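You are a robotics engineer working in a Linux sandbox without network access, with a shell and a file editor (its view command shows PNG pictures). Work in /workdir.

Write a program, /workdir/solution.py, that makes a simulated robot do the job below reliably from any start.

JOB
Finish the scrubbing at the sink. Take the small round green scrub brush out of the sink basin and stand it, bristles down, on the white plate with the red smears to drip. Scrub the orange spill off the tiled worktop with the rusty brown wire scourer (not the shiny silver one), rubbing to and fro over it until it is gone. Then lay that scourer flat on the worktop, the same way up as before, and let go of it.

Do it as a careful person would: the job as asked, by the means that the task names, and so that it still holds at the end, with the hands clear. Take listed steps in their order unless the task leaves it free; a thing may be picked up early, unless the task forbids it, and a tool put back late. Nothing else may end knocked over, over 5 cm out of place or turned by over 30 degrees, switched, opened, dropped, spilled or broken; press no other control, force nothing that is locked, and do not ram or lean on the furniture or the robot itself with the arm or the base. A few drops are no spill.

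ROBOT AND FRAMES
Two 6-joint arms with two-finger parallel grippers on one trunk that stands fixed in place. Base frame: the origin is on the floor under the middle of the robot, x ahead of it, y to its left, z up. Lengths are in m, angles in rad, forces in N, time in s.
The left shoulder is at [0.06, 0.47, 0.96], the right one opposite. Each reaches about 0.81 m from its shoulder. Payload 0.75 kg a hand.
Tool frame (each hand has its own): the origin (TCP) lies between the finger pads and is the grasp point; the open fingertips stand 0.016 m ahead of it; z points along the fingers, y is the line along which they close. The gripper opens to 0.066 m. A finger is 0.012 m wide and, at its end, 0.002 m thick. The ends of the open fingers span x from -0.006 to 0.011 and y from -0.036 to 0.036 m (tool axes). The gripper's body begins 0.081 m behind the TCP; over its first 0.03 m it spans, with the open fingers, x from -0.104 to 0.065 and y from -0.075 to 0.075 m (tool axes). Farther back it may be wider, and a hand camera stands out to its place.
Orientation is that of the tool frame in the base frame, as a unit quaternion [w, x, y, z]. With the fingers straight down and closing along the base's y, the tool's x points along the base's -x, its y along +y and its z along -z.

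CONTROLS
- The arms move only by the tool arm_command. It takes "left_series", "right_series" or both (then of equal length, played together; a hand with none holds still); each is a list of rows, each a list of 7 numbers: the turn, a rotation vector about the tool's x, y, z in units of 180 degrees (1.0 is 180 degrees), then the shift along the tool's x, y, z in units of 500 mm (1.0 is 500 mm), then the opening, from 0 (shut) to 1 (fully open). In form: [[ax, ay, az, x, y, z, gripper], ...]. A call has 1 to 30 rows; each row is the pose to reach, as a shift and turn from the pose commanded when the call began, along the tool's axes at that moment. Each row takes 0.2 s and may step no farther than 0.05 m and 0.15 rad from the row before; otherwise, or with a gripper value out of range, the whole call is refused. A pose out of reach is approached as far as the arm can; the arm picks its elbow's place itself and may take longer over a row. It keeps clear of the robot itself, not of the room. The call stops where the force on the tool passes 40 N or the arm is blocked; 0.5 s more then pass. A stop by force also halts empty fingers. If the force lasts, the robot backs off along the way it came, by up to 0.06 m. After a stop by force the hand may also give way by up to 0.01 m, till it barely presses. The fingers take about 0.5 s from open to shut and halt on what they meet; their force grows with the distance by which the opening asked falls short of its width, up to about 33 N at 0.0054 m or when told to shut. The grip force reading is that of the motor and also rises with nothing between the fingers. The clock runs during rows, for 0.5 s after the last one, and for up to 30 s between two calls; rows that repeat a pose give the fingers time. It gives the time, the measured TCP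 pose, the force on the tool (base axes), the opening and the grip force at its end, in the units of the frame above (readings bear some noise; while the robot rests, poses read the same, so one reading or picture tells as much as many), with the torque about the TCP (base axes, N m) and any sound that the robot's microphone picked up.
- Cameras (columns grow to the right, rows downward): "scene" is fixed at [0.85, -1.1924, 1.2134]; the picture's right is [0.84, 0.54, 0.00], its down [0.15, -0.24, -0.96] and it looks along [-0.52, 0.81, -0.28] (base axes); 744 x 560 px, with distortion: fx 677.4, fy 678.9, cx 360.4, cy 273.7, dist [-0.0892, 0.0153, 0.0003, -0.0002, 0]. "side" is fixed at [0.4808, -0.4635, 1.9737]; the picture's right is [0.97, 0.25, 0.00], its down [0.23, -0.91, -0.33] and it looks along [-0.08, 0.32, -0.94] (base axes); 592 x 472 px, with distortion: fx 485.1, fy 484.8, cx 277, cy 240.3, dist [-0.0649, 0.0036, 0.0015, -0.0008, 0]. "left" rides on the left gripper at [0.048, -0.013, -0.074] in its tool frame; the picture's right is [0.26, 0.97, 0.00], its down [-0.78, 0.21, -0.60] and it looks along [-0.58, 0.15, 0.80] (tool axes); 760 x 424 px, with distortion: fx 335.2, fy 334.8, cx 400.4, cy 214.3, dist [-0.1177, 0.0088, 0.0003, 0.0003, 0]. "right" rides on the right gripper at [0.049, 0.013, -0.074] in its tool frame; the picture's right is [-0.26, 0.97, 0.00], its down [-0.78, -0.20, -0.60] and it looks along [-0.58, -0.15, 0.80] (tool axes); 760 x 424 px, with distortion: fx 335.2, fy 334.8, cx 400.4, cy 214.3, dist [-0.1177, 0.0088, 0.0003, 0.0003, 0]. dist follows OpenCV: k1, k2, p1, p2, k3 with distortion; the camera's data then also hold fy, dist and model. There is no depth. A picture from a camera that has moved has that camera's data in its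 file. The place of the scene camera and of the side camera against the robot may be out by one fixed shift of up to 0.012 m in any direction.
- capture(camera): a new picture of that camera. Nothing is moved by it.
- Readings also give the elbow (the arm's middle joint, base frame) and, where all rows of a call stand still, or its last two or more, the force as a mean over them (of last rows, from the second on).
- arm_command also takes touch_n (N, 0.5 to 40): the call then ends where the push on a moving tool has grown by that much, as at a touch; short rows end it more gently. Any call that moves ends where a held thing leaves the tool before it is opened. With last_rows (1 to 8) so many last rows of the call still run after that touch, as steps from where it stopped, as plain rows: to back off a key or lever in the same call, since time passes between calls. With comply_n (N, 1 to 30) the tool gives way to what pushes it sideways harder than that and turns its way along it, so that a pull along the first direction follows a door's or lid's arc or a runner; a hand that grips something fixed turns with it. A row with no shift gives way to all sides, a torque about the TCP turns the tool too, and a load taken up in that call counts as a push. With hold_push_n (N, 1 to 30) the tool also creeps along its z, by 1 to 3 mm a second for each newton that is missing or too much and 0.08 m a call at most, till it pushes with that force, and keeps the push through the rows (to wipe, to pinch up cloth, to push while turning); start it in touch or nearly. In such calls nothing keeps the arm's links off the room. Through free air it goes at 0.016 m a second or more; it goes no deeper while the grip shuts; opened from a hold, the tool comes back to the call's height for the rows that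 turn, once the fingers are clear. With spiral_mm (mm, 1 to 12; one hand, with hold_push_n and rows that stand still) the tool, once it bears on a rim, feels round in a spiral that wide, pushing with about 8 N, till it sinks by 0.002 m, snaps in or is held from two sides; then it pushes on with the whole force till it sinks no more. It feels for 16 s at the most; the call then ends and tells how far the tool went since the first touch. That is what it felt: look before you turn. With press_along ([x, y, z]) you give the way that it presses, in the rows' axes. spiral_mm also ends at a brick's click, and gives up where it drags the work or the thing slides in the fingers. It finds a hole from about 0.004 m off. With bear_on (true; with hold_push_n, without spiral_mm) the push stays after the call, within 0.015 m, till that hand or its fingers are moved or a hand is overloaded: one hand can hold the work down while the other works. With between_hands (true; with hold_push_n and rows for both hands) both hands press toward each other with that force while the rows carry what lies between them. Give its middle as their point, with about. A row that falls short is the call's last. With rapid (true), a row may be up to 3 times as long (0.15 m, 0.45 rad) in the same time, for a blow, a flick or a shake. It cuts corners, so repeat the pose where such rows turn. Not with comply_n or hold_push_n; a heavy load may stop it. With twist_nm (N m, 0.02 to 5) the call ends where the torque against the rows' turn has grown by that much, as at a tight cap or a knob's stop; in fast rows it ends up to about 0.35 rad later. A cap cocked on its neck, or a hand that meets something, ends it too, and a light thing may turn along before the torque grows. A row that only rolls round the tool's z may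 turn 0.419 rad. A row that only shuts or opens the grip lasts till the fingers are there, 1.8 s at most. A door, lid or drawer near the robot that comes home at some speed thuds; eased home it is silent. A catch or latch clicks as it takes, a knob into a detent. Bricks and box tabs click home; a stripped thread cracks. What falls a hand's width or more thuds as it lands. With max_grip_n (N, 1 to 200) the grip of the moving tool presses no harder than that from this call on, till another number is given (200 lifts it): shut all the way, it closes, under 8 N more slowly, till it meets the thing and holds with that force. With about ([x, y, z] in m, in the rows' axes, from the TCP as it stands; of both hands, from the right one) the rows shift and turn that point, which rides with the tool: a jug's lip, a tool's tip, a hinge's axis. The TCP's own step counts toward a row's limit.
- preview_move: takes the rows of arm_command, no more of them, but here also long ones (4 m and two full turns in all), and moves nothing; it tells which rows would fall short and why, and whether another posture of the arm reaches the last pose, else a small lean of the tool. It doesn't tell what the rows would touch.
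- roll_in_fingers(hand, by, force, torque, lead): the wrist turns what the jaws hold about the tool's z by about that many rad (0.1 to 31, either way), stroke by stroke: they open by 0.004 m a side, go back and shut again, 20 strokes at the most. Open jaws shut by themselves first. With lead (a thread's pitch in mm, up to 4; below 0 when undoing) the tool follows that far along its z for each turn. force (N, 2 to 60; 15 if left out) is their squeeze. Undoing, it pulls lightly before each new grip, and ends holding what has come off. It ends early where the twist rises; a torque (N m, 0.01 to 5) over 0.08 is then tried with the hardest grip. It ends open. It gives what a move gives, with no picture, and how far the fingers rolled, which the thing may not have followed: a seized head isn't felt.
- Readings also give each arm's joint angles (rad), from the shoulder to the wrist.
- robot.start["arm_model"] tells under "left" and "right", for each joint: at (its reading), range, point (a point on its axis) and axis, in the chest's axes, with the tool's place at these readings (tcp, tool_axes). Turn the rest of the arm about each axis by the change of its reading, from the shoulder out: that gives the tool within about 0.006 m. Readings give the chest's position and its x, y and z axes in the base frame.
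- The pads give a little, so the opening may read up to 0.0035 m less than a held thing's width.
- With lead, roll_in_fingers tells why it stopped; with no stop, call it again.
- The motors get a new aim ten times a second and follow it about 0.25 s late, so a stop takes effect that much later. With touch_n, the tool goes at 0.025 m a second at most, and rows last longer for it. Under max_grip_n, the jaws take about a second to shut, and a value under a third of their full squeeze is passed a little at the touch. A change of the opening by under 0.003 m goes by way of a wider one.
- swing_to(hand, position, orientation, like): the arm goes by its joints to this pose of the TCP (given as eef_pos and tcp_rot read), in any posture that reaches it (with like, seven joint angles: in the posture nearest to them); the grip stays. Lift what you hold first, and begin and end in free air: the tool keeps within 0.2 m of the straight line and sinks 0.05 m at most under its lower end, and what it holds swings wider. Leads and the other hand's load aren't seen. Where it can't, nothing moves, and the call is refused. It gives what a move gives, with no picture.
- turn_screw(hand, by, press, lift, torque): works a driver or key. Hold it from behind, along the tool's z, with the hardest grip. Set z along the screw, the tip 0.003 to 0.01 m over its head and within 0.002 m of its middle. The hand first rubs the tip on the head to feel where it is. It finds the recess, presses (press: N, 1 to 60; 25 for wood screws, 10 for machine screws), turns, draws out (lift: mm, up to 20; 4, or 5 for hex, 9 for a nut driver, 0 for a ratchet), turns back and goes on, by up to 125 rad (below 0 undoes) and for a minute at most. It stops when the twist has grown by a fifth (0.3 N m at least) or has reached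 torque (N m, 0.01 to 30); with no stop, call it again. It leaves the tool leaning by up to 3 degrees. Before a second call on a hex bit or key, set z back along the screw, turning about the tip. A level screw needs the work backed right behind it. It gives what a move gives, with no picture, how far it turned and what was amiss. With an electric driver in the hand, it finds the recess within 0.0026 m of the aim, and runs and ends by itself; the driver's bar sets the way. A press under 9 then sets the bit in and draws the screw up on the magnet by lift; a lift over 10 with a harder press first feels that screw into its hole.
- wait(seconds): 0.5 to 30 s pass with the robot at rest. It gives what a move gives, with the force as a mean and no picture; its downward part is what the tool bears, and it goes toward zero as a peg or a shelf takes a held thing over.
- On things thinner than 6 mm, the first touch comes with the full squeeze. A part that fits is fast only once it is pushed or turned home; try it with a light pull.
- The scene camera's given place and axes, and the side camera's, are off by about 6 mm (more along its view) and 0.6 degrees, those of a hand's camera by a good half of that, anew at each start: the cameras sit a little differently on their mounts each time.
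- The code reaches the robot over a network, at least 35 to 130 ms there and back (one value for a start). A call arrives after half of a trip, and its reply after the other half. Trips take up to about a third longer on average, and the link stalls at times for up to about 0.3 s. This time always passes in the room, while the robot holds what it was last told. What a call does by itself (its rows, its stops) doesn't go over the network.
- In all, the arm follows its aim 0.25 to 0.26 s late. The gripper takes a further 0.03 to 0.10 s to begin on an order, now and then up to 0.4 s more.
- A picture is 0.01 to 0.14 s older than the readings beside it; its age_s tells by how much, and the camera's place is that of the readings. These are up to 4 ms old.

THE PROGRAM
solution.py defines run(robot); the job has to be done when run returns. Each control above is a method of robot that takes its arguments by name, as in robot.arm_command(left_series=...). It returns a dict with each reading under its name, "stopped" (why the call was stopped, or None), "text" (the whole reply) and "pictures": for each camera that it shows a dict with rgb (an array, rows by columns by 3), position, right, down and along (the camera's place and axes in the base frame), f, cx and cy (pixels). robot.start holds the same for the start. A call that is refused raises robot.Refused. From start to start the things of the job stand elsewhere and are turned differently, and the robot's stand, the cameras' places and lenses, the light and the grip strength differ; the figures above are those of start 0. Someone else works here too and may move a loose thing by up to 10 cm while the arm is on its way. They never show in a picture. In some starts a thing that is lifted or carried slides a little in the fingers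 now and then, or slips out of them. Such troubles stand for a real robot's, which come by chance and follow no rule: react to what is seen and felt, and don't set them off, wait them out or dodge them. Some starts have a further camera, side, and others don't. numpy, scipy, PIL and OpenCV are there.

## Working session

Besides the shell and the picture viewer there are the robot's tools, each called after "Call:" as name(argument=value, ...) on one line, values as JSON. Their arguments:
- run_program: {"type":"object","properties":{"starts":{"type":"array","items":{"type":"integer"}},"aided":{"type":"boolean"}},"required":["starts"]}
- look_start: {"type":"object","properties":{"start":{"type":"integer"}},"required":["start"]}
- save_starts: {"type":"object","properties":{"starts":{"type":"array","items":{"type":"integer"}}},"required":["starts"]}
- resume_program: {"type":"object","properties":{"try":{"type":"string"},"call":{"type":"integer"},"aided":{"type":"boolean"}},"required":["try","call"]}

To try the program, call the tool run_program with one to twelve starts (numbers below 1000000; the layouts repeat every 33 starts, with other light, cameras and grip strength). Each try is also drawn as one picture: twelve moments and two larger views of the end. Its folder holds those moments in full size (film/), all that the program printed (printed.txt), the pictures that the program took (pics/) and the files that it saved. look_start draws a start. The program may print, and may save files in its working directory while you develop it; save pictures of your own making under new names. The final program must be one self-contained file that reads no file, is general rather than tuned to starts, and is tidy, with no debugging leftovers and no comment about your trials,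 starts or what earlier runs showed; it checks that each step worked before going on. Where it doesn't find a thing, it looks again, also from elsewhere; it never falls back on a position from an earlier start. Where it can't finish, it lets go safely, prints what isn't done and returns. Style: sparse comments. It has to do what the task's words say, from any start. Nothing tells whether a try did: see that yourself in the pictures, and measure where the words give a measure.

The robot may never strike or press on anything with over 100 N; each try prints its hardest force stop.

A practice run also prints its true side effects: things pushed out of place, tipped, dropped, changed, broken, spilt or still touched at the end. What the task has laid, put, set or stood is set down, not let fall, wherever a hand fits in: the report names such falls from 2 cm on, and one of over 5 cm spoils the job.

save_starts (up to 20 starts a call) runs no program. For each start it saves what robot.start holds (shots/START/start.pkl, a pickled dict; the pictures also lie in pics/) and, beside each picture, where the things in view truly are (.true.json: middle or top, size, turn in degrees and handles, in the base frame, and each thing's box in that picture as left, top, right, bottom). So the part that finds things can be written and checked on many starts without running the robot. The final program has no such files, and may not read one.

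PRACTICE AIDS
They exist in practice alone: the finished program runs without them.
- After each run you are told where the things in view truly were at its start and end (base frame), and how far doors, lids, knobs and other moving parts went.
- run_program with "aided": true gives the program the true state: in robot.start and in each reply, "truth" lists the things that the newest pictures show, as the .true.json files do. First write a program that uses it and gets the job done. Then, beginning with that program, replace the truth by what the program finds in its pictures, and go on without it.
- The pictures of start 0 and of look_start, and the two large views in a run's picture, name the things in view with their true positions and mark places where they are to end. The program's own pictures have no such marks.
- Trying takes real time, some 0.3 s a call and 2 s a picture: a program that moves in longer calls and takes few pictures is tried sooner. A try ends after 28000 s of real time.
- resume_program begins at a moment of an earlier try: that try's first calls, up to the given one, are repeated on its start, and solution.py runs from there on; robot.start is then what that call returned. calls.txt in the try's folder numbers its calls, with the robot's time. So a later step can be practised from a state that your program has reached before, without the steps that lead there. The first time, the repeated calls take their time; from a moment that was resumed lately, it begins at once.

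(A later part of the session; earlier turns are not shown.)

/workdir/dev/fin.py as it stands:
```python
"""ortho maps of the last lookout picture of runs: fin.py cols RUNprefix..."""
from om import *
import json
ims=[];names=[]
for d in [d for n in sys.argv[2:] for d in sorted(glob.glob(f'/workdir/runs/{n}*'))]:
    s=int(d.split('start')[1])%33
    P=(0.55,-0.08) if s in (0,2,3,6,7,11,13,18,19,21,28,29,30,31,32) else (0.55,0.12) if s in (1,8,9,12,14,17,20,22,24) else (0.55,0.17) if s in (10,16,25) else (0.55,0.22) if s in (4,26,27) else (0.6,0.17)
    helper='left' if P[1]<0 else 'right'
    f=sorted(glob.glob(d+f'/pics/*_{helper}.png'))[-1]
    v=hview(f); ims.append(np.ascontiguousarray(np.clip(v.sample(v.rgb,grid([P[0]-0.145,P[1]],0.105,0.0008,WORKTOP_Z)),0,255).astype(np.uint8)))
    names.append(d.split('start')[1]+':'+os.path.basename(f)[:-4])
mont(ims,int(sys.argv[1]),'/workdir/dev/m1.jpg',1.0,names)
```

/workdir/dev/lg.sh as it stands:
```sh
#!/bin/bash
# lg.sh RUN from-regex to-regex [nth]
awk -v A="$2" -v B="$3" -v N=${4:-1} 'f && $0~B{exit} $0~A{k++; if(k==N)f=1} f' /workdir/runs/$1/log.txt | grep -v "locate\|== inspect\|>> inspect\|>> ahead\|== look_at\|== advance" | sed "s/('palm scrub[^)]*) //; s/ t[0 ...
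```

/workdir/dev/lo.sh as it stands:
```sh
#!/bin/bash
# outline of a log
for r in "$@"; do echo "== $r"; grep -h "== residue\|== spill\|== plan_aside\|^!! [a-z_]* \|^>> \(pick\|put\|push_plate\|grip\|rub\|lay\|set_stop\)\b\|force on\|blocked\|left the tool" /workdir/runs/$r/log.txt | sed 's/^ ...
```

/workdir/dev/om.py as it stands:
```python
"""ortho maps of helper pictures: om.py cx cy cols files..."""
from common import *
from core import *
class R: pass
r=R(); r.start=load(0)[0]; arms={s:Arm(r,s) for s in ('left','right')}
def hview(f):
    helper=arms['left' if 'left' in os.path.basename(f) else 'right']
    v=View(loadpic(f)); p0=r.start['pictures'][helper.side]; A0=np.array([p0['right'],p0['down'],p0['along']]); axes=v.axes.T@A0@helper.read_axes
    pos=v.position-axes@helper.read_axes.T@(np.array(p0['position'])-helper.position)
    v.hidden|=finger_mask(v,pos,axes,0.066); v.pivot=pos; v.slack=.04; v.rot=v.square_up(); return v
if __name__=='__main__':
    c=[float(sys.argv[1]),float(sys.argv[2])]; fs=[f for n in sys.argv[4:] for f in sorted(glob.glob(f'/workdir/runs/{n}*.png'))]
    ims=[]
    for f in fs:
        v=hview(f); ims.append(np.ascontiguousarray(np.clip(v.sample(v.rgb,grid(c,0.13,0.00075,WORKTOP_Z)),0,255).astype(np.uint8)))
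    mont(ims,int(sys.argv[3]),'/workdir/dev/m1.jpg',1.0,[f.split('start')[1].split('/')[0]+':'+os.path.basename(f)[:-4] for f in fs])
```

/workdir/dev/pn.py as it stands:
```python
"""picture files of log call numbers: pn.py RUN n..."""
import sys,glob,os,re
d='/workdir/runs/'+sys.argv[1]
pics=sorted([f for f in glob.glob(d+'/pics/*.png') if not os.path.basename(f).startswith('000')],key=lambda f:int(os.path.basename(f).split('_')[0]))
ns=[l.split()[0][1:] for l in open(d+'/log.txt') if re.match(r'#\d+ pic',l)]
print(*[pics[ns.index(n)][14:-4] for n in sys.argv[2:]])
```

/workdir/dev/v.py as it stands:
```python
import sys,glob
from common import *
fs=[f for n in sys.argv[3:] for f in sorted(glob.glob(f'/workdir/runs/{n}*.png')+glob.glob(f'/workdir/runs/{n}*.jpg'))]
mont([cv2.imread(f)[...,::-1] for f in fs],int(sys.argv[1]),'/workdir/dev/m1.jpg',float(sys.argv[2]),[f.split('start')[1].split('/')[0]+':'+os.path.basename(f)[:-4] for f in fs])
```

Call:
run_program(starts=[129,120,130,131,132,133,134,136], aided=true)

```text
start 129: the program ran to its end; ended at 380 s after 272 calls; force stops 0; side effects: none; picture: runs/052_start129/film.png
truly, at the start (base frame, m): palm scrub brush middle [0.577, -0.385, 0.723], turned -24.0 degrees; side plate middle [0.55, -0.08, 0.913], turned -90.0 degrees; worn rusty scourer middle [0.312, 0.146, 0.92], turned 134.0 degrees; tiled worktop top [0.62, 0.57, 0.903], turned -90.0 degrees; top drawer middle [0.552, 0.12, 0.767], slid to 0.0 (shut 0.0, open 0.64); cereal bowl middle [0.6, 0.3, 0.937], turned -90.0 degrees; dish brush middle [0.685, 0.075, 0.923], turned -86.0 degrees
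truly, at the end (base frame, m): palm scrub brush middle [0.588, -0.084, 0.936], turned -121.0 degrees; side plate middle [0.58, -0.081, 0.913], turned -88.0 degrees; worn rusty scourer middle [0.36, 0.024, 0.92]; tiled worktop top [0.62, 0.57, 0.903], turned -90.0 degrees; rubber sink stopper middle [0.37, 0.55, 0.917], turned -90.0 degrees; sponge middle [0.4, 0.75, 0.919], turned -90.0 degrees; cereal bowl middle [0.6, 0.3, 0.937], turned -90.0 degrees
truly, parts that move: top drawer slides from 0 (shut) to 640 (open) mm: 0 at the start, 0 to 0 on the way, 0 at the end; cream cleanser flip lid turns from 0 (shut) to 150 (open) degrees: -0 at the start, -0 to -0 on the way, -0 at the end; tap spout turns from 0 (shut) to 55 (open) degrees: 0 at the start, 0 to 0 on the way, 0 at the end; temperature knob turns from 0 (shut) to 80 (open) degrees: -0 at the start, -0 to -0 on the way, -0 at the end; tap lever turns from 0 (shut) to 28 (open) degrees: 0 at the start, 0 to 0 on the way, 0 at the end; soap pump slides from 0 (shut) to 13 (open) mm: -0 at the start, -0 to -0 on the way, -0 at the end; left sink cupboard door turns from 0 (shut) to 88 (open) degrees: 0 at the start, 0 to 0 on the way, 0 at the end; second drawer slides from 0 (shut) to 640 (open) mm: 0 at the start, 0 to 0 on the way, 0 at the end
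Trying again: the scourer did not come between the fingers.
real 1314 s; failures: ['swing_to it found no way there; nothing moved', 'the scourer did not come between the fingers']

start 120: the program ran to its end; ended at 460 s after 337 calls; force stops 0; side effects: none; picture: runs/052_start120/film.png
truly, at the start (base frame, m): palm scrub brush middle [0.621, -0.42, 0.723], turned -122.0 degrees; side plate middle [0.55, -0.08, 0.913], turned -90.0 degrees; worn rusty scourer middle [0.29, 0.026, 0.92], turned 86.0 degrees; tiled worktop top [0.62, 0.57, 0.903], turned -90.0 degrees; top drawer middle [0.552, 0.12, 0.767], slid to 0.0 (shut 0.0, open 0.64); dish brush middle [0.685, 0.075, 0.923], turned -86.0 degrees; cereal bowl middle [0.6, 0.3, 0.937], turned -90.0 degrees
truly, at the end (base frame, m): palm scrub brush middle [0.581, -0.079, 0.936], turned -143.0 degrees; side plate middle [0.58, -0.075, 0.913], turned -94.0 degrees; worn rusty scourer middle [0.363, 0.0, 0.92]; tiled worktop top [0.62, 0.57, 0.903], turned -90.0 degrees; rubber sink stopper middle [0.37, 0.55, 0.917], turned -90.0 degrees; sponge middle [0.4, 0.75, 0.919], turned -90.0 degrees; cereal bowl middle [0.6, 0.3, 0.937], turned -90.0 degrees
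truly, parts that move: top drawer slides from 0 (shut) to 640 (open) mm: 0 at the start, 0 to 0 on the way, 0 at the end; cream cleanser flip lid turns from 0 (shut) to 150 (open) degrees: -0 at the start, -0 to -0 on the way, -0 at the end; tap spout turns from 0 (shut) to 55 (open) degrees: 0 at the start, 0 to 0 on the way, 0 at the end; temperature knob turns from 0 (shut) to 80 (open) degrees: -0 at the start, -0 to -0 on the way, -0 at the end; tap lever turns from 0 (shut) to 28 (open) degrees: 0 at the start, 0 to 0 on the way, 0 at the end; soap pump slides from 0 (shut) to 13 (open) mm: -0 at the start, -0 to -0 on the way, -0 at the end; left sink cupboard door turns from 0 (shut) to 88 (open) degrees: 0 at the start, 0 to 0 on the way, 0 at the end; spray bottle trigger turns from 0 (shut) to 20 (open) degrees: -0 at the start, -0 to -0 on the way, -0 at the end
Trying again: the scourer is not in the fingers.
Trying again: the scourer did not come between the fingers.
real 1435 s; failures: ['the scourer did not come between the fingers', 'the scourer is not in the fingers']

start 130: the program ran to its end; ended at 290 s after 187 calls; force stops 2, the hardest at 40 N; side effects: none; picture: runs/052_start130/film.png
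truly, at the start (base frame, m): palm scrub brush middle [0.671, -0.392, 0.723], turned -51.0 degrees; side plate middle [0.55, -0.08, 0.913], turned -90.0 degrees; worn rusty scourer middle [0.371, 0.042, 0.92], turned -73.0 degrees; tiled worktop top [0.62, 0.57, 0.903], turned -90.0 degrees; cereal bowl middle [0.6, 0.3, 0.937], turned -90.0 degrees; top drawer middle [0.552, 0.12, 0.767], slid to 0.0 (shut 0.0, open 0.64); dish brush middle [0.685, 0.075, 0.923], turned -86.0 degrees
truly, at the end (base frame, m): palm scrub brush middle [0.577, -0.063, 0.936], turned 11.0 degrees; side plate middle [0.576, -0.072, 0.913], turned -85.0 degrees; worn rusty scourer middle [0.338, 0.027, 0.92]; tiled worktop top [0.62, 0.57, 0.903], turned -90.0 degrees; rubber sink stopper middle [0.37, 0.55, 0.917], turned -90.0 degrees; sponge middle [0.4, 0.75, 0.919], turned -90.0 degrees; cereal bowl middle [0.6, 0.3, 0.937], turned -90.0 degrees
truly, parts that move: top drawer slides from 0 (shut) to 640 (open) mm: 0 at the start, 0 to 0 on the way, 0 at the end; cream cleanser flip lid turns from 0 (shut) to 150 (open) degrees: -0 at the start, -0 to -0 on the way, -0 at the end; tap spout turns from 0 (shut) to 55 (open) degrees: 0 at the start, 0 to 0 on the way, 0 at the end; temperature knob turns from 0 (shut) to 80 (open) degrees: -0 at the start, -0 to -0 on the way, -0 at the end; tap lever turns from 0 (shut) to 28 (open) degrees: 0 at the start, 0 to 0 on the way, 0 at the end; left sink cupboard door turns from 0 (shut) to 88 (open) degrees: 0 at the start, 0 to 0 on the way, 0 at the end; second drawer slides from 0 (shut) to 640 (open) mm: 0 at the start, 0 to 0 on the way, 0 at the end
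real 1042 s; failures: []

start 131: the program ran to its end; ended at 304 s after 199 calls; force stops 1, the hardest at 40 N; side effects: none; picture: runs/052_start131/film.png
truly, at the start (base frame, m): palm scrub brush middle [0.649, -0.415, 0.723], turned 32.0 degrees; side plate middle [0.55, -0.08, 0.913], turned -90.0 degrees; worn rusty scourer middle [0.393, 0.157, 0.92], turned 139.0 degrees; tiled worktop top [0.62, 0.57, 0.903], turned -90.0 degrees; top drawer middle [0.552, 0.12, 0.767], slid to 0.0 (shut 0.0, open 0.64); cereal bowl middle [0.6, 0.3, 0.937], turned -90.0 degrees; dish brush middle [0.685, 0.075, 0.923], turned -86.0 degrees
truly, at the end (base frame, m): palm scrub brush middle [0.582, -0.067, 0.936], turned 21.0 degrees; side plate middle [0.581, -0.071, 0.913], turned -96.0 degrees; worn rusty scourer middle [0.304, 0.028, 0.921]; tiled worktop top [0.62, 0.57, 0.903], turned -90.0 degrees; rubber sink stopper middle [0.37, 0.55, 0.917], turned -90.0 degrees; sponge middle [0.4, 0.75, 0.919], turned -90.0 degrees; cereal bowl middle [0.6, 0.3, 0.937], turned -90.0 degrees
truly, parts that move: top drawer slides from 0 (shut) to 640 (open) mm: 0 at the start, 0 to 0 on the way, 0 at the end; cream cleanser flip lid turns from 0 (shut) to 150 (open) degrees: -0 at the start, -0 to -0 on the way, -0 at the end; tap spout turns from 0 (shut) to 55 (open) degrees: 0 at the start, 0 to 0 on the way, 0 at the end; temperature knob turns from 0 (shut) to 80 (open) degrees: -0 at the start, -0 to -0 on the way, -0 at the end; tap lever turns from 0 (shut) to 28 (open) degrees: 0 at the start, 0 to 0 on the way, 0 at the end; dispenser neck turns from 0 (shut) to 60 (open) degrees: 0 at the start, 0 to 0 on the way, 0 at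 the end; soap pump slides from 0 (shut) to 13 (open) mm: -0 at the start, -0 to -0 on the way, -0 at the end; left sink cupboard door turns from 0 (shut) to 88 (open) degrees: 0 at the start, 0 to 0 on the way, 0 at the end
Trying again: the brush is no longer where it was.
real 1078 s; failures: ['the brush is no longer where it was']

start 132: the program ran to its end; ended at 383 s after 257 calls; force stops 0; side effects: none; picture: runs/052_start132/film.png
truly, at the start (base frame, m): palm scrub brush middle [0.68, -0.418, 0.723], turned -172.0 degrees; side plate middle [0.55, -0.08, 0.913], turned -90.0 degrees; worn rusty scourer middle [0.404, 0.105, 0.92], turned -20.0 degrees; tiled worktop top [0.62, 0.57, 0.903], turned -90.0 degrees; cereal bowl middle [0.6, 0.3, 0.937], turned -90.0 degrees; top drawer middle [0.552, 0.12, 0.767], slid to 0.0 (shut 0.0, open 0.64); dish brush middle [0.685, 0.075, 0.923], turned -86.0 degrees
truly, at the end (base frame, m): palm scrub brush middle [0.582, -0.059, 0.936], turned -137.0 degrees; side plate middle [0.581, -0.067, 0.913], turned -86.0 degrees; worn rusty scourer middle [0.334, 0.008, 0.92]; tiled worktop top [0.62, 0.57, 0.903], turned -90.0 degrees; rubber sink stopper middle [0.37, 0.55, 0.917], turned -90.0 degrees; sponge middle [0.4, 0.75, 0.919], turned -90.0 degrees; cereal bowl middle [0.6, 0.3, 0.937], turned -90.0 degrees
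truly, parts that move: top drawer slides from 0 (shut) to 640 (open) mm: 0 at the start, 0 to 0 on the way, 0 at the end; cream cleanser flip lid turns from 0 (shut) to 150 (open) degrees: -0 at the start, -0 to -0 on the way, -0 at the end; tap spout turns from 0 (shut) to 55 (open) degrees: 0 at the start, 0 to 0 on the way, 0 at the end; temperature knob turns from 0 (shut) to 80 (open) degrees: -0 at the start, -0 to -0 on the way, -0 at the end; tap lever turns from 0 (shut) to 28 (open) degrees: 0 at the start, 0 to 0 on the way, 0 at the end; dispenser neck turns from 0 (shut) to 60 (open) degrees: 0 at the start, 0 to 0 on the way, 0 at the end; soap pump slides from 0 (shut) to 13 (open) mm: -0 at the start, -0 to -0 on the way, -0 at the end; left sink cupboard door turns from 0 (shut) to 88 (open) degrees: 0 at the start, 0 to 0 on the way, 0 at the end
Trying again: the left hand lost what it held.
real 1298 s; failures: ['the left hand lost what it held']

start 133: the program ran to its end; ended at 331 s after 207 calls; force stops 0; side effects: none; picture: runs/052_start133/film.png
truly, at the start (base frame, m): palm scrub brush middle [0.659, -0.24, 0.723], turned 67.0 degrees; side plate middle [0.55, 0.12, 0.913], turned -90.0 degrees; worn rusty scourer middle [0.476, 0.303, 0.92], turned 50.0 degrees; dish brush middle [0.685, 0.275, 0.923], turned -86.0 degrees; top drawer middle [0.552, 0.32, 0.767], slid to 0.0 (shut 0.0, open 0.64); cereal bowl middle [0.6, 0.5, 0.937], turned -90.0 degrees; dish rack middle [0.68, -0.975, 0.966], turned 0.0 degrees
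truly, at the end (base frame, m): palm scrub brush middle [0.574, 0.117, 0.936], turned 117.0 degrees; side plate middle [0.576, 0.124, 0.913], turned -99.0 degrees; worn rusty scourer middle [0.372, 0.167, 0.921]; cereal bowl middle [0.6, 0.5, 0.937], turned -90.0 degrees; rubber sink stopper middle [0.37, 0.75, 0.917], turned -90.0 degrees; top drawer middle [0.552, 0.32, 0.767], slid to 0.0 (shut 0.0, open 0.64)
truly, parts that move: top drawer slides from 0 (shut) to 640 (open) mm: 0 at the start, 0 to 0 on the way, 0 at the end; cream cleanser flip lid turns from 0 (shut) to 150 (open) degrees: -0 at the start, -0 to -0 on the way, -0 at the end; tap spout turns from 0 (shut) to 55 (open) degrees: 0 at the start, 0 to 0 on the way, 0 at the end; temperature knob turns from 0 (shut) to 80 (open) degrees: -0 at the start, -0 to -0 on the way, -0 at the end; tap lever turns from 0 (shut) to 28 (open) degrees: 0 at the start, 0 to 0 on the way, 0 at the end; dispenser neck turns from 0 (shut) to 60 (open) degrees: 0 at the start, 0 to 0 on the way, 0 at the end; soap pump slides from 0 (shut) to 13 (open) mm: -0 at the start, -0 to -0 on the way, -0 at the end; second drawer slides from 0 (shut) to 640 (open) mm: 0 at the start, 0 to 0 on the way, 0 at the end
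real 1155 s; failures: []

start 134: the program ran to its end; ended at 288 s after 180 calls; force stops 0; side effects: none; picture: runs/052_start134/film.png
truly, at the start (base frame, m): palm scrub brush middle [0.7, -0.432, 0.723], turned 153.0 degrees; side plate middle [0.55, -0.08, 0.913], turned -90.0 degrees; worn rusty scourer middle [0.373, 0.2, 0.92], turned -106.0 degrees; tiled worktop top [0.62, 0.57, 0.903], turned -90.0 degrees; cereal bowl middle [0.6, 0.3, 0.937], turned -90.0 degrees; top drawer middle [0.552, 0.12, 0.767], slid to 0.0 (shut 0.0, open 0.64); dish brush middle [0.685, 0.075, 0.923], turned -86.0 degrees
truly, at the end (base frame, m): palm scrub brush middle [0.573, -0.066, 0.936], turned -135.0 degrees; side plate middle [0.573, -0.071, 0.913], turned -84.0 degrees; worn rusty scourer middle [0.334, 0.025, 0.921]; tiled worktop top [0.62, 0.57, 0.903], turned -90.0 degrees; rubber sink stopper middle [0.37, 0.55, 0.917], turned -90.0 degrees; sponge middle [0.4, 0.75, 0.919], turned -90.0 degrees; cereal bowl middle [0.6, 0.3, 0.937], turned -90.0 degrees
truly, parts that move: top drawer slides from 0 (shut) to 640 (open) mm: 0 at the start, 0 to 0 on the way, 0 at the end; cream cleanser flip lid turns from 0 (shut) to 150 (open) degrees: -0 at the start, -0 to -0 on the way, -0 at the end; tap spout turns from 0 (shut) to 55 (open) degrees: 0 at the start, 0 to 0 on the way, 0 at the end; temperature knob turns from 0 (shut) to 80 (open) degrees: -0 at the start, -0 to -0 on the way, -0 at the end; tap lever turns from 0 (shut) to 28 (open) degrees: 0 at the start, 0 to 0 on the way, 0 at the end; dispenser neck turns from 0 (shut) to 60 (open) degrees: 0 at the start, 0 to 0 on the way, 0 at the end; soap pump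 slides from 0 (shut) to 13 (open) mm: -0 at the start, -0 to -0 on the way, -0 at the end; second drawer slides from 0 (shut) to 640 (open) mm: 0 at the start, 0 to 0 on the way, 0 at the end
real 1060 s; failures: []

start 136: the program ran to its end; ended at 332 s after 200 calls; force stops 0; side effects: none; picture: runs/052_start136/film.png
truly, at the start (base frame, m): palm scrub brush middle [0.526, -0.195, 0.723], turned -39.0 degrees; side plate middle [0.55, 0.22, 0.913], turned -90.0 degrees; worn rusty scourer middle [0.429, 0.398, 0.92], turned -95.0 degrees; dish brush middle [0.685, 0.375, 0.923], turned -86.0 degrees; cereal bowl middle [0.6, 0.6, 0.937], turned -90.0 degrees; top drawer middle [0.552, 0.42, 0.767], slid to 0.0 (shut 0.0, open 0.64)
truly, at the end (base frame, m): palm scrub brush middle [0.584, 0.227, 0.936], turned -27.0 degrees; side plate middle [0.58, 0.225, 0.913], turned -92.0 degrees; worn rusty scourer middle [0.311, 0.208, 0.921]; cereal bowl middle [0.6, 0.6, 0.937], turned -90.0 degrees; top drawer middle [0.552, 0.42, 0.767], slid to 0.0 (shut 0.0, open 0.64); rubber sink stopper middle [0.37, 0.85, 0.917], turned -90.0 degrees; dish brush middle [0.685, 0.375, 0.923], turned -86.0 degrees
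truly, parts that move: top drawer slides from 0 (shut) to 640 (open) mm: 0 at the start, 0 to 0 on the way, 0 at the end; cream cleanser flip lid turns from 0 (shut) to 150 (open) degrees: -0 at the start, -0 to -0 on the way, -0 at the end; tap spout turns from 0 (shut) to 55 (open) degrees: 0 at the start, 0 to 0 on the way, 0 at the end; dispenser neck turns from 0 (shut) to 60 (open) degrees: 0 at the start, 0 to 0 on the way, 0 at the end; soap pump slides from 0 (shut) to 13 (open) mm: -0 at the start, -0 to -0 on the way, -0 at the end; second drawer slides from 0 (shut) to 640 (open) mm: 0 at the start, 0 to 0 on the way, 0 at the end; spray bottle trigger turns from 0 (shut) to 20 (open) degrees: -0 at the start, -0 to -0 on the way, -0 at the end
Trying again: the brush is no longer where it was.
real 1149 s; failures: ['the brush is no longer where it was']
```

```bash
cd /workdir; python3 dev/ws.py 052; dev/lo.sh $(cd runs; ls -d 052*) | sed 's/spill \[[^]]*\] contrast [^;]*; //g; s/ A \[[^]]*\];//g; s/ \[[^]]*\];/;/g'; cd dev; python3 fin.py 4 052
```

```text
052:120 r seat 1 h 3 w 36 F13 35 36 35 35 .. 35 | dz/Fz 3/3 3/1 3/1 3/5 | (17 -6 -5) (35 0 -1)
052:120 r seat -0 h 5 w 36 F13 36 36 36 36 .. 36 | dz/Fz 5/5 5/5 4/5 3/4 | (4 -5 -8) (9 0 -4)
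052:129 r seat 0 h 4 w 36 F12 36 36 36 36 .. 36 | dz/Fz 6/6 2/6 2/5 3/4 | (2 -4 -9) (14 -0 -4)
052:130 r seat -1 h 1 w 36 F11 36 36 36 36 .. 37 | dz/Fz 5/-0 4/1 4/6 3/2 | (-15 -5 1) (-2 -4 1)
052:131 r seat -0 h 5 w 36 F13 36 36 36 36 .. 37 | dz/Fz 4/0 2/0 4/1 2/2 | (13 2 -6) (5 2 -6)
052:132 r seat -5 h 4 w 50 F6 .. | dz/Fz | (5 0 -2) (5 0 -2)
052:132 r seat -4 h 6 w 36 F12 36 36 36 36 .. 36 | dz/Fz 7/1 5/3 3/1 3/6 | (1 0 -5) (2 3 -6)
052:133 l seat -8 h 7 w 36 F13 37 36 37 37 .. 37 | dz/Fz 3/0 1/5 1/-2 1/1 | (-1 -0 -3) (0 1 -3)
052:134 r seat -6 h 0 w 36 F12 36 36 38 36 .. 36 | dz/Fz 0/5 1/13 0/0 2/-2 | (-1 -2 3) (4 -0 1)
052:136 l seat 0 h 6 w 36 F12 36 36 36 36 .. 36 | dz/Fz 2/2 0/3 1/5 2/1 | (9 -1 -2) (20 1 -2)
== 052_start120
pick; put; R3295h2; push_plate[.580 -.078]; R3292h0; grip; set_stop; rub0.034; #129 r STOP(left the tool); #130 r STOP(left the tool); !! the scourer is not in the fingers; lay; R953h0; grip; set_stop; !! the scourer did not come between the fingers; lay; R949h909; grip; set_stop; rub0.034; R1h1; R0h0 ; lay; R0h0 ; 
== 052_start129
pick; put; R3233h1; push_plate[.580 -.078]; R3283h0; grip; set_stop; !! swing_to it found no way there;  nothing moved; !! the scourer did not come between the fingers; lay; R3282h2720; grip; set_stop; rub0.034; R240h240; R21h21; lay; R0h0 ; 
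== 052_start130
pick; #33 r STOP(force on); put; R3232h0; push_plate[.577 -.067]; R3254h0; grip; set_stop; rub0.034; R461h461; R196h196; lay; #172 r STOP(force on); R0h0 ; 
== 052_start131
pick; !! the brush is no longer where it was; put; pick; #44 r STOP(force on); put; R3361h4; push_plate[.579 -.082]; R3277h0; grip; set_stop; rub0.034; R20h20; R0h0 ; lay; R0h0 ; 
== 052_start132
pick; put; R3214h0; push_plate[.580 -.073]; R3286h0; grip; set_stop; #116 r STOP(left the tool); #117 l STOP(left the tool); #118 l STOP(left the tool); #119 r STOP(left the tool); #121 l STOP(left the tool); !! the left hand lost what it held; lay; #122 r STOP(left the tool); R3179h901; grip; set_stop; rub0.034; R453h453; R26h26; lay; R0h0 ; 
== 052_start133
pick; put; pick; put; R3417h7; push_plate[.567 .121]; R3419h0; push_plate[.569 .121]; R3477h0; push_plate[.571 .121]; R3503h0; grip; set_stop; rub0.034; R0h0 ; lay; R0h0 ; 
== 052_start134
pick; put; R3230h5; push_plate[.578 -.073]; R3276h0; grip; set_stop; rub0.034; #127 r STOP(left the tool); R635h630; R249h249; lay; R0h0 ; 
== 052_start136
pick; !! the brush is no longer where it was; put; pick; put; pick; put; R3367h2; push_plate[.576 .226]; R3444h0; grip; set_stop; rub0.034; R0h0 ; lay; R0h0 ; 
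```

View /workdir/dev/m1.jpg

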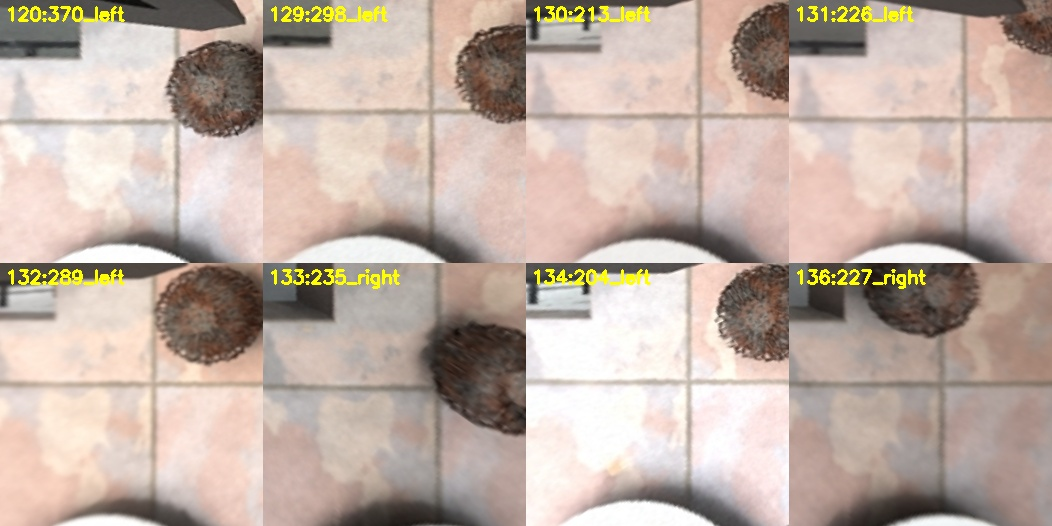

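```bash
cd /workdir; grep "^#11[5-9] [lr]\|^#12[0-4] [lr]" runs/052_start132/log.txt | sed 's/lag [^F]*F/F/' | cut -c1-200; dev/lg.sh 052_start129 "^>> set_stop" "^>> lay" 1 | cut -c1-170; dev/lg.sh 052_start120 "^>> advance" "^>> lay" 2 | cut -c1-130
```

```text
#116 r n1 t153.4 [0.3414, 0.0114, 0.9225] <y-42 t-12 l-1> F [-6.6, -12.4, 0.3] w 0.0502 6.2 {'then': 0.52} stopped in row 1 (right hand): the held thing left the tool; the comma
#117 l n3 t154.8 [0.2777, 0.037, 0.9352] <y-41 t55 l-1> F [-3.6, 11.3, 2.0] w 0.0215 0.0  stopped in row 3 (right hand): the held thing left the tool; the comma
#118 l n4 t156.0 [0.2733, 0.0415, 0.9486] <y-41 t55 l-0> F [-4.7, 10.7, 1.9] w 0.0215 0.1 {'then': 1.0} stopped in row 3 (right hand): the held thing left the tool; the comma
#119 r n2 t157.4 [0.3401, 0.0117, 0.9219] <y-41 t-2 l-0> F [-9.6, -14.5, -3.6] w 0.0502 6.4  stopped in row 2 (right hand): the held thing left the tool; the comma
#121 l n12 t158.7 [0.2746, 0.0418, 0.9589] <y-41 t56 l-0> F [0.8, -2.3, 4.5] w 0.0661 0.0  stopped in row 3 (right hand): the held thing left the tool; the comma
#122 r n1 t159.7 [0.3401, 0.0128, 0.9237] <y-42 t-2 l-0> F [-8.1, -12.0, -4.1] w 0.0461 2.5  stopped in row 1 (right hand): the held thing left the tool; the comma
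#123 r n1 t160.7 [0.34, 0.0125, 0.9232] <y-42 t-2 l-0> F [-2.7, -4.0, -1.8] w 0.0661 0.0 {'then': 1.0} 
#124 r n4 t162.1 [0.3408, 0.0127, 0.9263] <y-42 t-26 l0> F [16.9, 21.6, 2.9] w 0.0661 0.0  

>> set_stop -.8081 | right S[.348 .007 .92]) f[.3477 .0105] A.0348
#105 l n16 [.2834 .0841 .9723] y-46 t55 lag [-.4 2.3 4.2] Fz 1.5 | left S[.348 .007 .92])
 == sight_scourer [.3507 .0134]
>> lower_tips [.3127 .0532] .016
#107 l n2 [.3047 .0632 .9618] y-46 t55 lag [-.7 2.3 5.2] Fz 1.6 w .022 .1 {'then': .33} 
#108 l n1 [.305 .0584 .9542] y-46 t55 lag [-1.0 -.2 7.9] Fz 3.9 w .022 .1 
#109 l n3 [.3063 .0566 .9327] y-46 t55 lag [.3 -2.0 9.0] Fz 4.7 w .022 .0 
>> advance -.8081 | right S[.348 .007 .92]) f[.348 .0105] A.03466
#111 r n4 [.3638 -.0026 .9288] y-46 t-13 lag [1.5 -1.2 1.5] Fz -5.3 | right S[.347 .012 .921]) f[.3475 .0162] A.0219
#113 r n1 [.3634 -.0023 .9267] y-46 t-13 lag [1.1 -.9 2.5] Fz -2.2 
#114 r n1 [.3638 -.0016 .9267] y-46 t-13 lag [1.5 -.2 4.0] Fz 5.9 
#115 r n1 [.364 -.0013 .9256] y-46 t-13 lag [1.7 .1 4.3] Fz 6.5 
#116 r n4 [.353 .0097 .9249] y-46 t-13 lag [3.1 -1.9 3.6] Fz -4.8 | right S[.337 .023 .92]) f[.3378 .0279] A.02071
#118 r n4 [.3459 .0192 .9239] y-47 t-12 lag [8.4 -5.4 2.6] Fz -1.5 | right S[.333 .03 .92]) f[.3337 .0329] A.01535
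#120 r n3 [.3413 .0262 .9243] y-47 t-12 lag [13.7 -8.8 3.0] Fz -4.5 | right S[.33 .033 .92]) f[.3323 .0375] A.01147
#122 r n3 [.338 .0309 .9241] y-48 t-12 lag [18.1 -12.1 2.8] Fz -4.0 | right S[.329 .036 .92]) f[.3316 .0398] A.007947
#124 r n2 [.3357 .0372 .9242] y-48 t-11 lag [21.6 -11.9 2.9] Fz -4.3 | right S[.327 .04 .919]) f[.3312 .0441] A.005141
#126 r n2 [.3336 .0395 .9245] y-48 t-11 lag [23.7 -14.0 3.2] Fz -4.1 | right S[.327 .041 .919]) f[.3305 .0455] A.003504
 -- ['arm can: row 1 (row 1: the arm would meet the other arm; short by .005 m and .0 rad)']
!! refused swing_to it found no way there; nothing moved
#129 r n1 [.3335 .0397 .9246] y-48 t-11 lag [26.9 -17.3 3.3] Fz -2.6 out of reach | right S[.326 .041 .919]) f[.3304 .0457] A.003583
 -- ['arm can: row 1 (row 1: the arm would meet the other arm; short by .005 m and .0 rad)']
!! refused swing_to it found no way there; nothing moved
#132 r n1 [.3334 .0398 .9247] y-48 t-11 lag [3.3 -3.4 .1] Fz -3.1 out of reach | right S[.326 .041 .919]) f[.3302 .0459] A.003716
 -- ['arm can: row 1 (row 1: the arm would meet the other arm; short by .005 m and .0 rad)']
!! refused swing_to it found no way there; nothing moved
#135 r n1 [.3333 .04 .9248] y-48 t-11 lag [3.3 -3.4 .1] Fz -1.8 out of reach | right S[.326 .042 .919]) f[.3299 .0465] A.004109
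 -- ['arm can: row 2 (row 2: the arm would meet the other arm; short by .005 m and .0 rad)']
!! refused swing_to it found no way there; nothing moved
#138 r n2 [.3332 .0406 .9248] y-48 t-11 lag [3.6 -3.2 .0] Fz -3.0 out of reach | right S[.326 .042 .919]) f[.3301 .0465] A.003423
 -- ['arm can: row 1 (row 1: the arm would meet the other arm; short by .005 m and .0 rad)']
!! refused swing_to it found no way there; nothing moved
#141 r n1 [.3116 .0514 .924] y-46 t-12 lag [-18.3 7.4 -.8] Fz -1.6 out of reach | right S[.333 .027 .923]) f[.3367 .0292] A-.03635
!! advance the scourer did not come between the fingers
#143 l n3 [.29 .0745 .9306] y-47 t55 lag [1.3 -2.2 6.9] Fz -3.6 w .0214 .0 
#144 l n4 [.2682 .0966 .9696] y-46 t55 lag [.2 -1.8 5.9] Fz -5.4 {'then': 1.0} 
!! grip the scourer did not come between the fingers
>> let_go
>> is_between_fingers | right S[.322 .036 .921]) f[.3222 .0418 .924]
 == is_between_fingers True

>> advance -.8048 | right S[.354 -.005 .92]) f[.3536 -.0044] A.03299
#200 r n4 [.3715 -.0171 .9333] y-46 t-13 lag [2.2 -3.0 4.6] Fz -3.8 w .0656 .0 | right S[.352 -.001 .921]) f[.3523 -.0012] A.02186
#202 r n1 [.3728 -.015 .9308] y-46 t-13 lag [3.5 -.9 9.4] Fz 7.2 w .0656 .2 
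#203 r n1 [.3724 -.0144 .9256] y-46 t-13 lag [3.1 -.3 9.6] Fz 7.4 w .0656 .3 
#204 r n4 [.3608 -.0037 .922] y-46 t-13 lag [4.0 -2.6 6.0] Fz -2.5 w .0656 .3 | right S[.343 .011 .92]) f[.3431 .0113] A.02015
#206 r n1 [.3608 -.0039 .9231] y-46 t-13 lag [4.0 -2.8 5.4] Fz -3.4 w .0656 .2 
#207 r n4 [.3534 .0055 .9232] y-47 t-13 lag [9.0 -6.4 5.5] Fz 2.7 w .0658 .6 | right S[.338 .016 .92]) f[.3383 .0169] A.01574
#209 r n3 [.3473 .0136 .9232] y-47 t-13 lag [13.1 -8.8 5.5] Fz -1.9 w .0658 .9 | right S[.336 .02 .92]) f[.3373 .0194] A.008189
#211 r n2 [.3445 .0182 .9235] y-47 t-12 lag [16.2 -10.4 5.8] Fz -3.8 | right S[.334 .022 .92]) f[.3367 .0225] A.00554
#213 r n2 [.3415 .0218 .9233] y-47 t-12 lag [17.6 -11.4 5.6] Fz -3.8 | right S[.333 .024 .92]) f[.3357 .0237] A.002402
#215 r n1 [.33 .0318 .9233] y-47 t-13 lag [8.9 -4.3 5.6] Fz -3.5 | right S[.342 .019 .921]) f[.3443 .0199] A-.02143
!! advance the scourer did not come between the fingers
#217 l n3 [.3029 .0642 .9259] y-47 t55 lag [1.6 -2.2 9.6] Fz -5.2 w .022 .0 
#218 l n4 [.2808 .0874 .9672] y-46 t55 lag [.3 -.6 10.9] Fz -3.9 {'then': 1.0} 
!! grip the scourer did not come between the fingers
>> let_go
>> is_between_fingers | right S[.329 .024 .92]) f[.3296 .0266 .9233]
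 == is_between_fingers True
```

```bash
cd /workdir; dev/lg.sh 052_start120 "^>> advance" "^>> lay" 1 | cut -c1-125 | sed 's/stopped in row/STOP/' | tail -32; cd dev; python3 v.py 2 0.9 $(python3 pn.py 052_start129 117 140) $(python3 pn.py 052_start120 $(grep -A12 "then': 0.52" ../runs/052_start120/log.txt | grep -m1 "pic right" | cut -d' ' -f1 | tr -d '#') 131)
```

```text
#103 r n4 [.3575 -.0141 .93] y-47 t-12 lag [1.3 -3.7 -2.5] Fz -3.1 | right S[.338 .002 .921]) f[.3382 .0014] A.02157
#105 r n1 [.359 -.0116 .9302] y-47 t-13 lag [2.8 -1.2 2.1] Fz 3.6 
#106 r n1 [.3591 -.0108 .928] y-47 t-13 lag [2.9 -.4 4.5] Fz 6.4 
#107 r n1 [.3591 -.0109 .926] y-47 t-13 lag [2.9 -.5 5.3] Fz 6.6 
#108 r n4 [.347 .0005 .9237] y-47 t-13 lag [3.1 -2.2 3.0] Fz -1.3 | right S[.329 .015 .92]) f[.329 .0152] A.02009
#110 r n4 [.3407 .0108 .923] y-48 t-13 lag [9.1 -5.1 2.3] Fz -2.8 | right S[.325 .021 .92]) f[.3255 .0216] A.01535
#112 r n3 [.3355 .0183 .9226] y-48 t-12 lag [13.7 -8.0 1.9] Fz -3.8 | right S[.323 .025 .92]) f[.3248 .025] A.009253
#114 r n2 [.3316 .0238 .9223] y-48 t-12 lag [16.2 -9.4 1.6] Fz -3.5 | right S[.322 .028 .92]) f[.325 .027] A.003932
#116 r n2 [.3297 .0262 .9227] y-48 t-12 lag [17.8 -10.7 2.0] Fz -2.7 | right S[.321 .029 .92]) f[.3238 .0287] A.002931
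#118 r n1 [.3282 .0293 .9226] y-48 t-12 lag [19.3 -10.8 1.9] Fz -3.5 | right S[.321 .031 .92]) f[.3241 .0306] A.0007911
#120 r n1 [.3269 .0309 .9223] y-48 t-12 lag [18.0 -9.2 1.6] Fz 4.3 w .0363 12.6 {'then': .52} 
#121 l n3 [.2924 .0714 .9254] y-47 t55 lag [1.5 -2.0 5.5] Fz -5.0 w .0218 1.1 
#122 l n4 [.2716 .0939 .9667] y-47 t55 lag [1.2 -1.4 6.8] Fz -4.4 w .0656 .1 {'then': 1.0} 
#123 r n3 [.312 .0407 .9251] y-47 t-0 lag [3.1 .6 4.4] Fz .1 w .0359 10.5 | right S[.296 .049 .92]) f[.3013 .0481] A.009715
>> scrub
#125 l n12 [.3609 .1489 1.1059] y-80 t12 lag [-2.9 2.8 4.1] Fz -10.5 w .0656 .2 | left S[.296 .049 .92])
>> rub .034
#127 r n20 [.3102 -.0785 .9221] y57 t0 lag [-1.1 4.7 3.1] Fz 3.0 w .0354 9.4 
#128 r n1 [.3151 -.0739 .9224] y57 t0 lag [-1.6 .9 3.4] Fz -.2 w .035 7.7 
#129 r n28 [.3215 -.0771 .9223] y56 t1 lag [4.8 -2.3 5.8] Fz 1.0 w .0365 6.9 STOP 2 (right hand): the held th
#130 r n1 [.318 -.0751 .9222] y57 t1 lag [1.3 -.3 3.2] Fz 1.7 w .0361 7.0 STOP 1 (right hand): the held thing
#131 r n28 [.3206 -.0763 .9224] y57 t1 lag [3.9 -1.5 4.4] Fz 1.3 w .0352 7.2 
#132 r n1 [.319 -.0517 .9234] y58 t1 lag [2.1 -2.7 4.8] Fz 1.2 w .0352 6.5 
#134 r n32 [.3214 -.0504 .9219] y58 t1 lag [4.5 -1.4 5.8] Fz 4.6 w .0352 6.3 
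#135 r n1 [.3254 -.0306 .9236] y59 t0 lag [2.4 -3.5 4.9] Fz .6 w .035 6.2 
#137 r n32 [.3273 -.0286 .9222] y59 t0 lag [4.3 -1.5 6.0] Fz 6.0 w .035 6.1 
#138 r n1 [.3363 -.0114 .9234] y59 t0 lag [.2 -2.1 4.9] Fz -.8 w .0348 4.9 
!! rub the scourer is not in the fingers
!! scrub the scourer is not in the fingers
>> let_go
>> is_between_fingers | right S[.318 -.041 .922]) f[.3249 -.0367 .9234]
 == is_between_fingers TrueTraceback (most recent call last):
  File "/workdir/dev/pn.py", line 6, in <module>
    print(*[pics[ns.index(n)][14:-4] for n in sys.argv[2:]])
                 ~~~~~~~~^^^
ValueError: '140' is not in list
Traceback (most recent call last):
  File "/workdir/dev/pn.py", line 6, in <module>
    print(*[pics[ns.index(n)][14:-4] for n in sys.argv[2:]])
                 ~~~~~~~~^^^
ValueError: '131' is not in list
Traceback (most recent call last):
  File "/workdir/dev/v.py", line 4, in <module>
    mont([cv2.imread(f)[...,::-1] for f in fs],int(sys.argv[1]),'/workdir/dev/m1.jpg',float(sys.argv[2]),[f.split('start')[1].split('/')[0]+':'+os.path.basename(f)[:-4] for f in fs])
    ~~~~^^^^^^^^^^^^^^^^^^^^^^^^^^^^^^^^^^^^^^^^^^^^^^^^^^^^^^^^^^^^^^^^^^^^^^^^^^^^^^^^^^^^^^^^^^^^^^^^^^^^^^^^^^^^^^^^^^^^^^^^^^^^^^^^^^^^^^^^^^^^^^^^^^^^^^^^^^^^^^^^^^^^^^^^^^^^^^
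  File "/workdir/dev/mont.py", line 8, in mont
    h=max(i.shape[0] for i in out); w=max(i.shape[1] for i in out)
ValueError: max() iterable argument is empty
```

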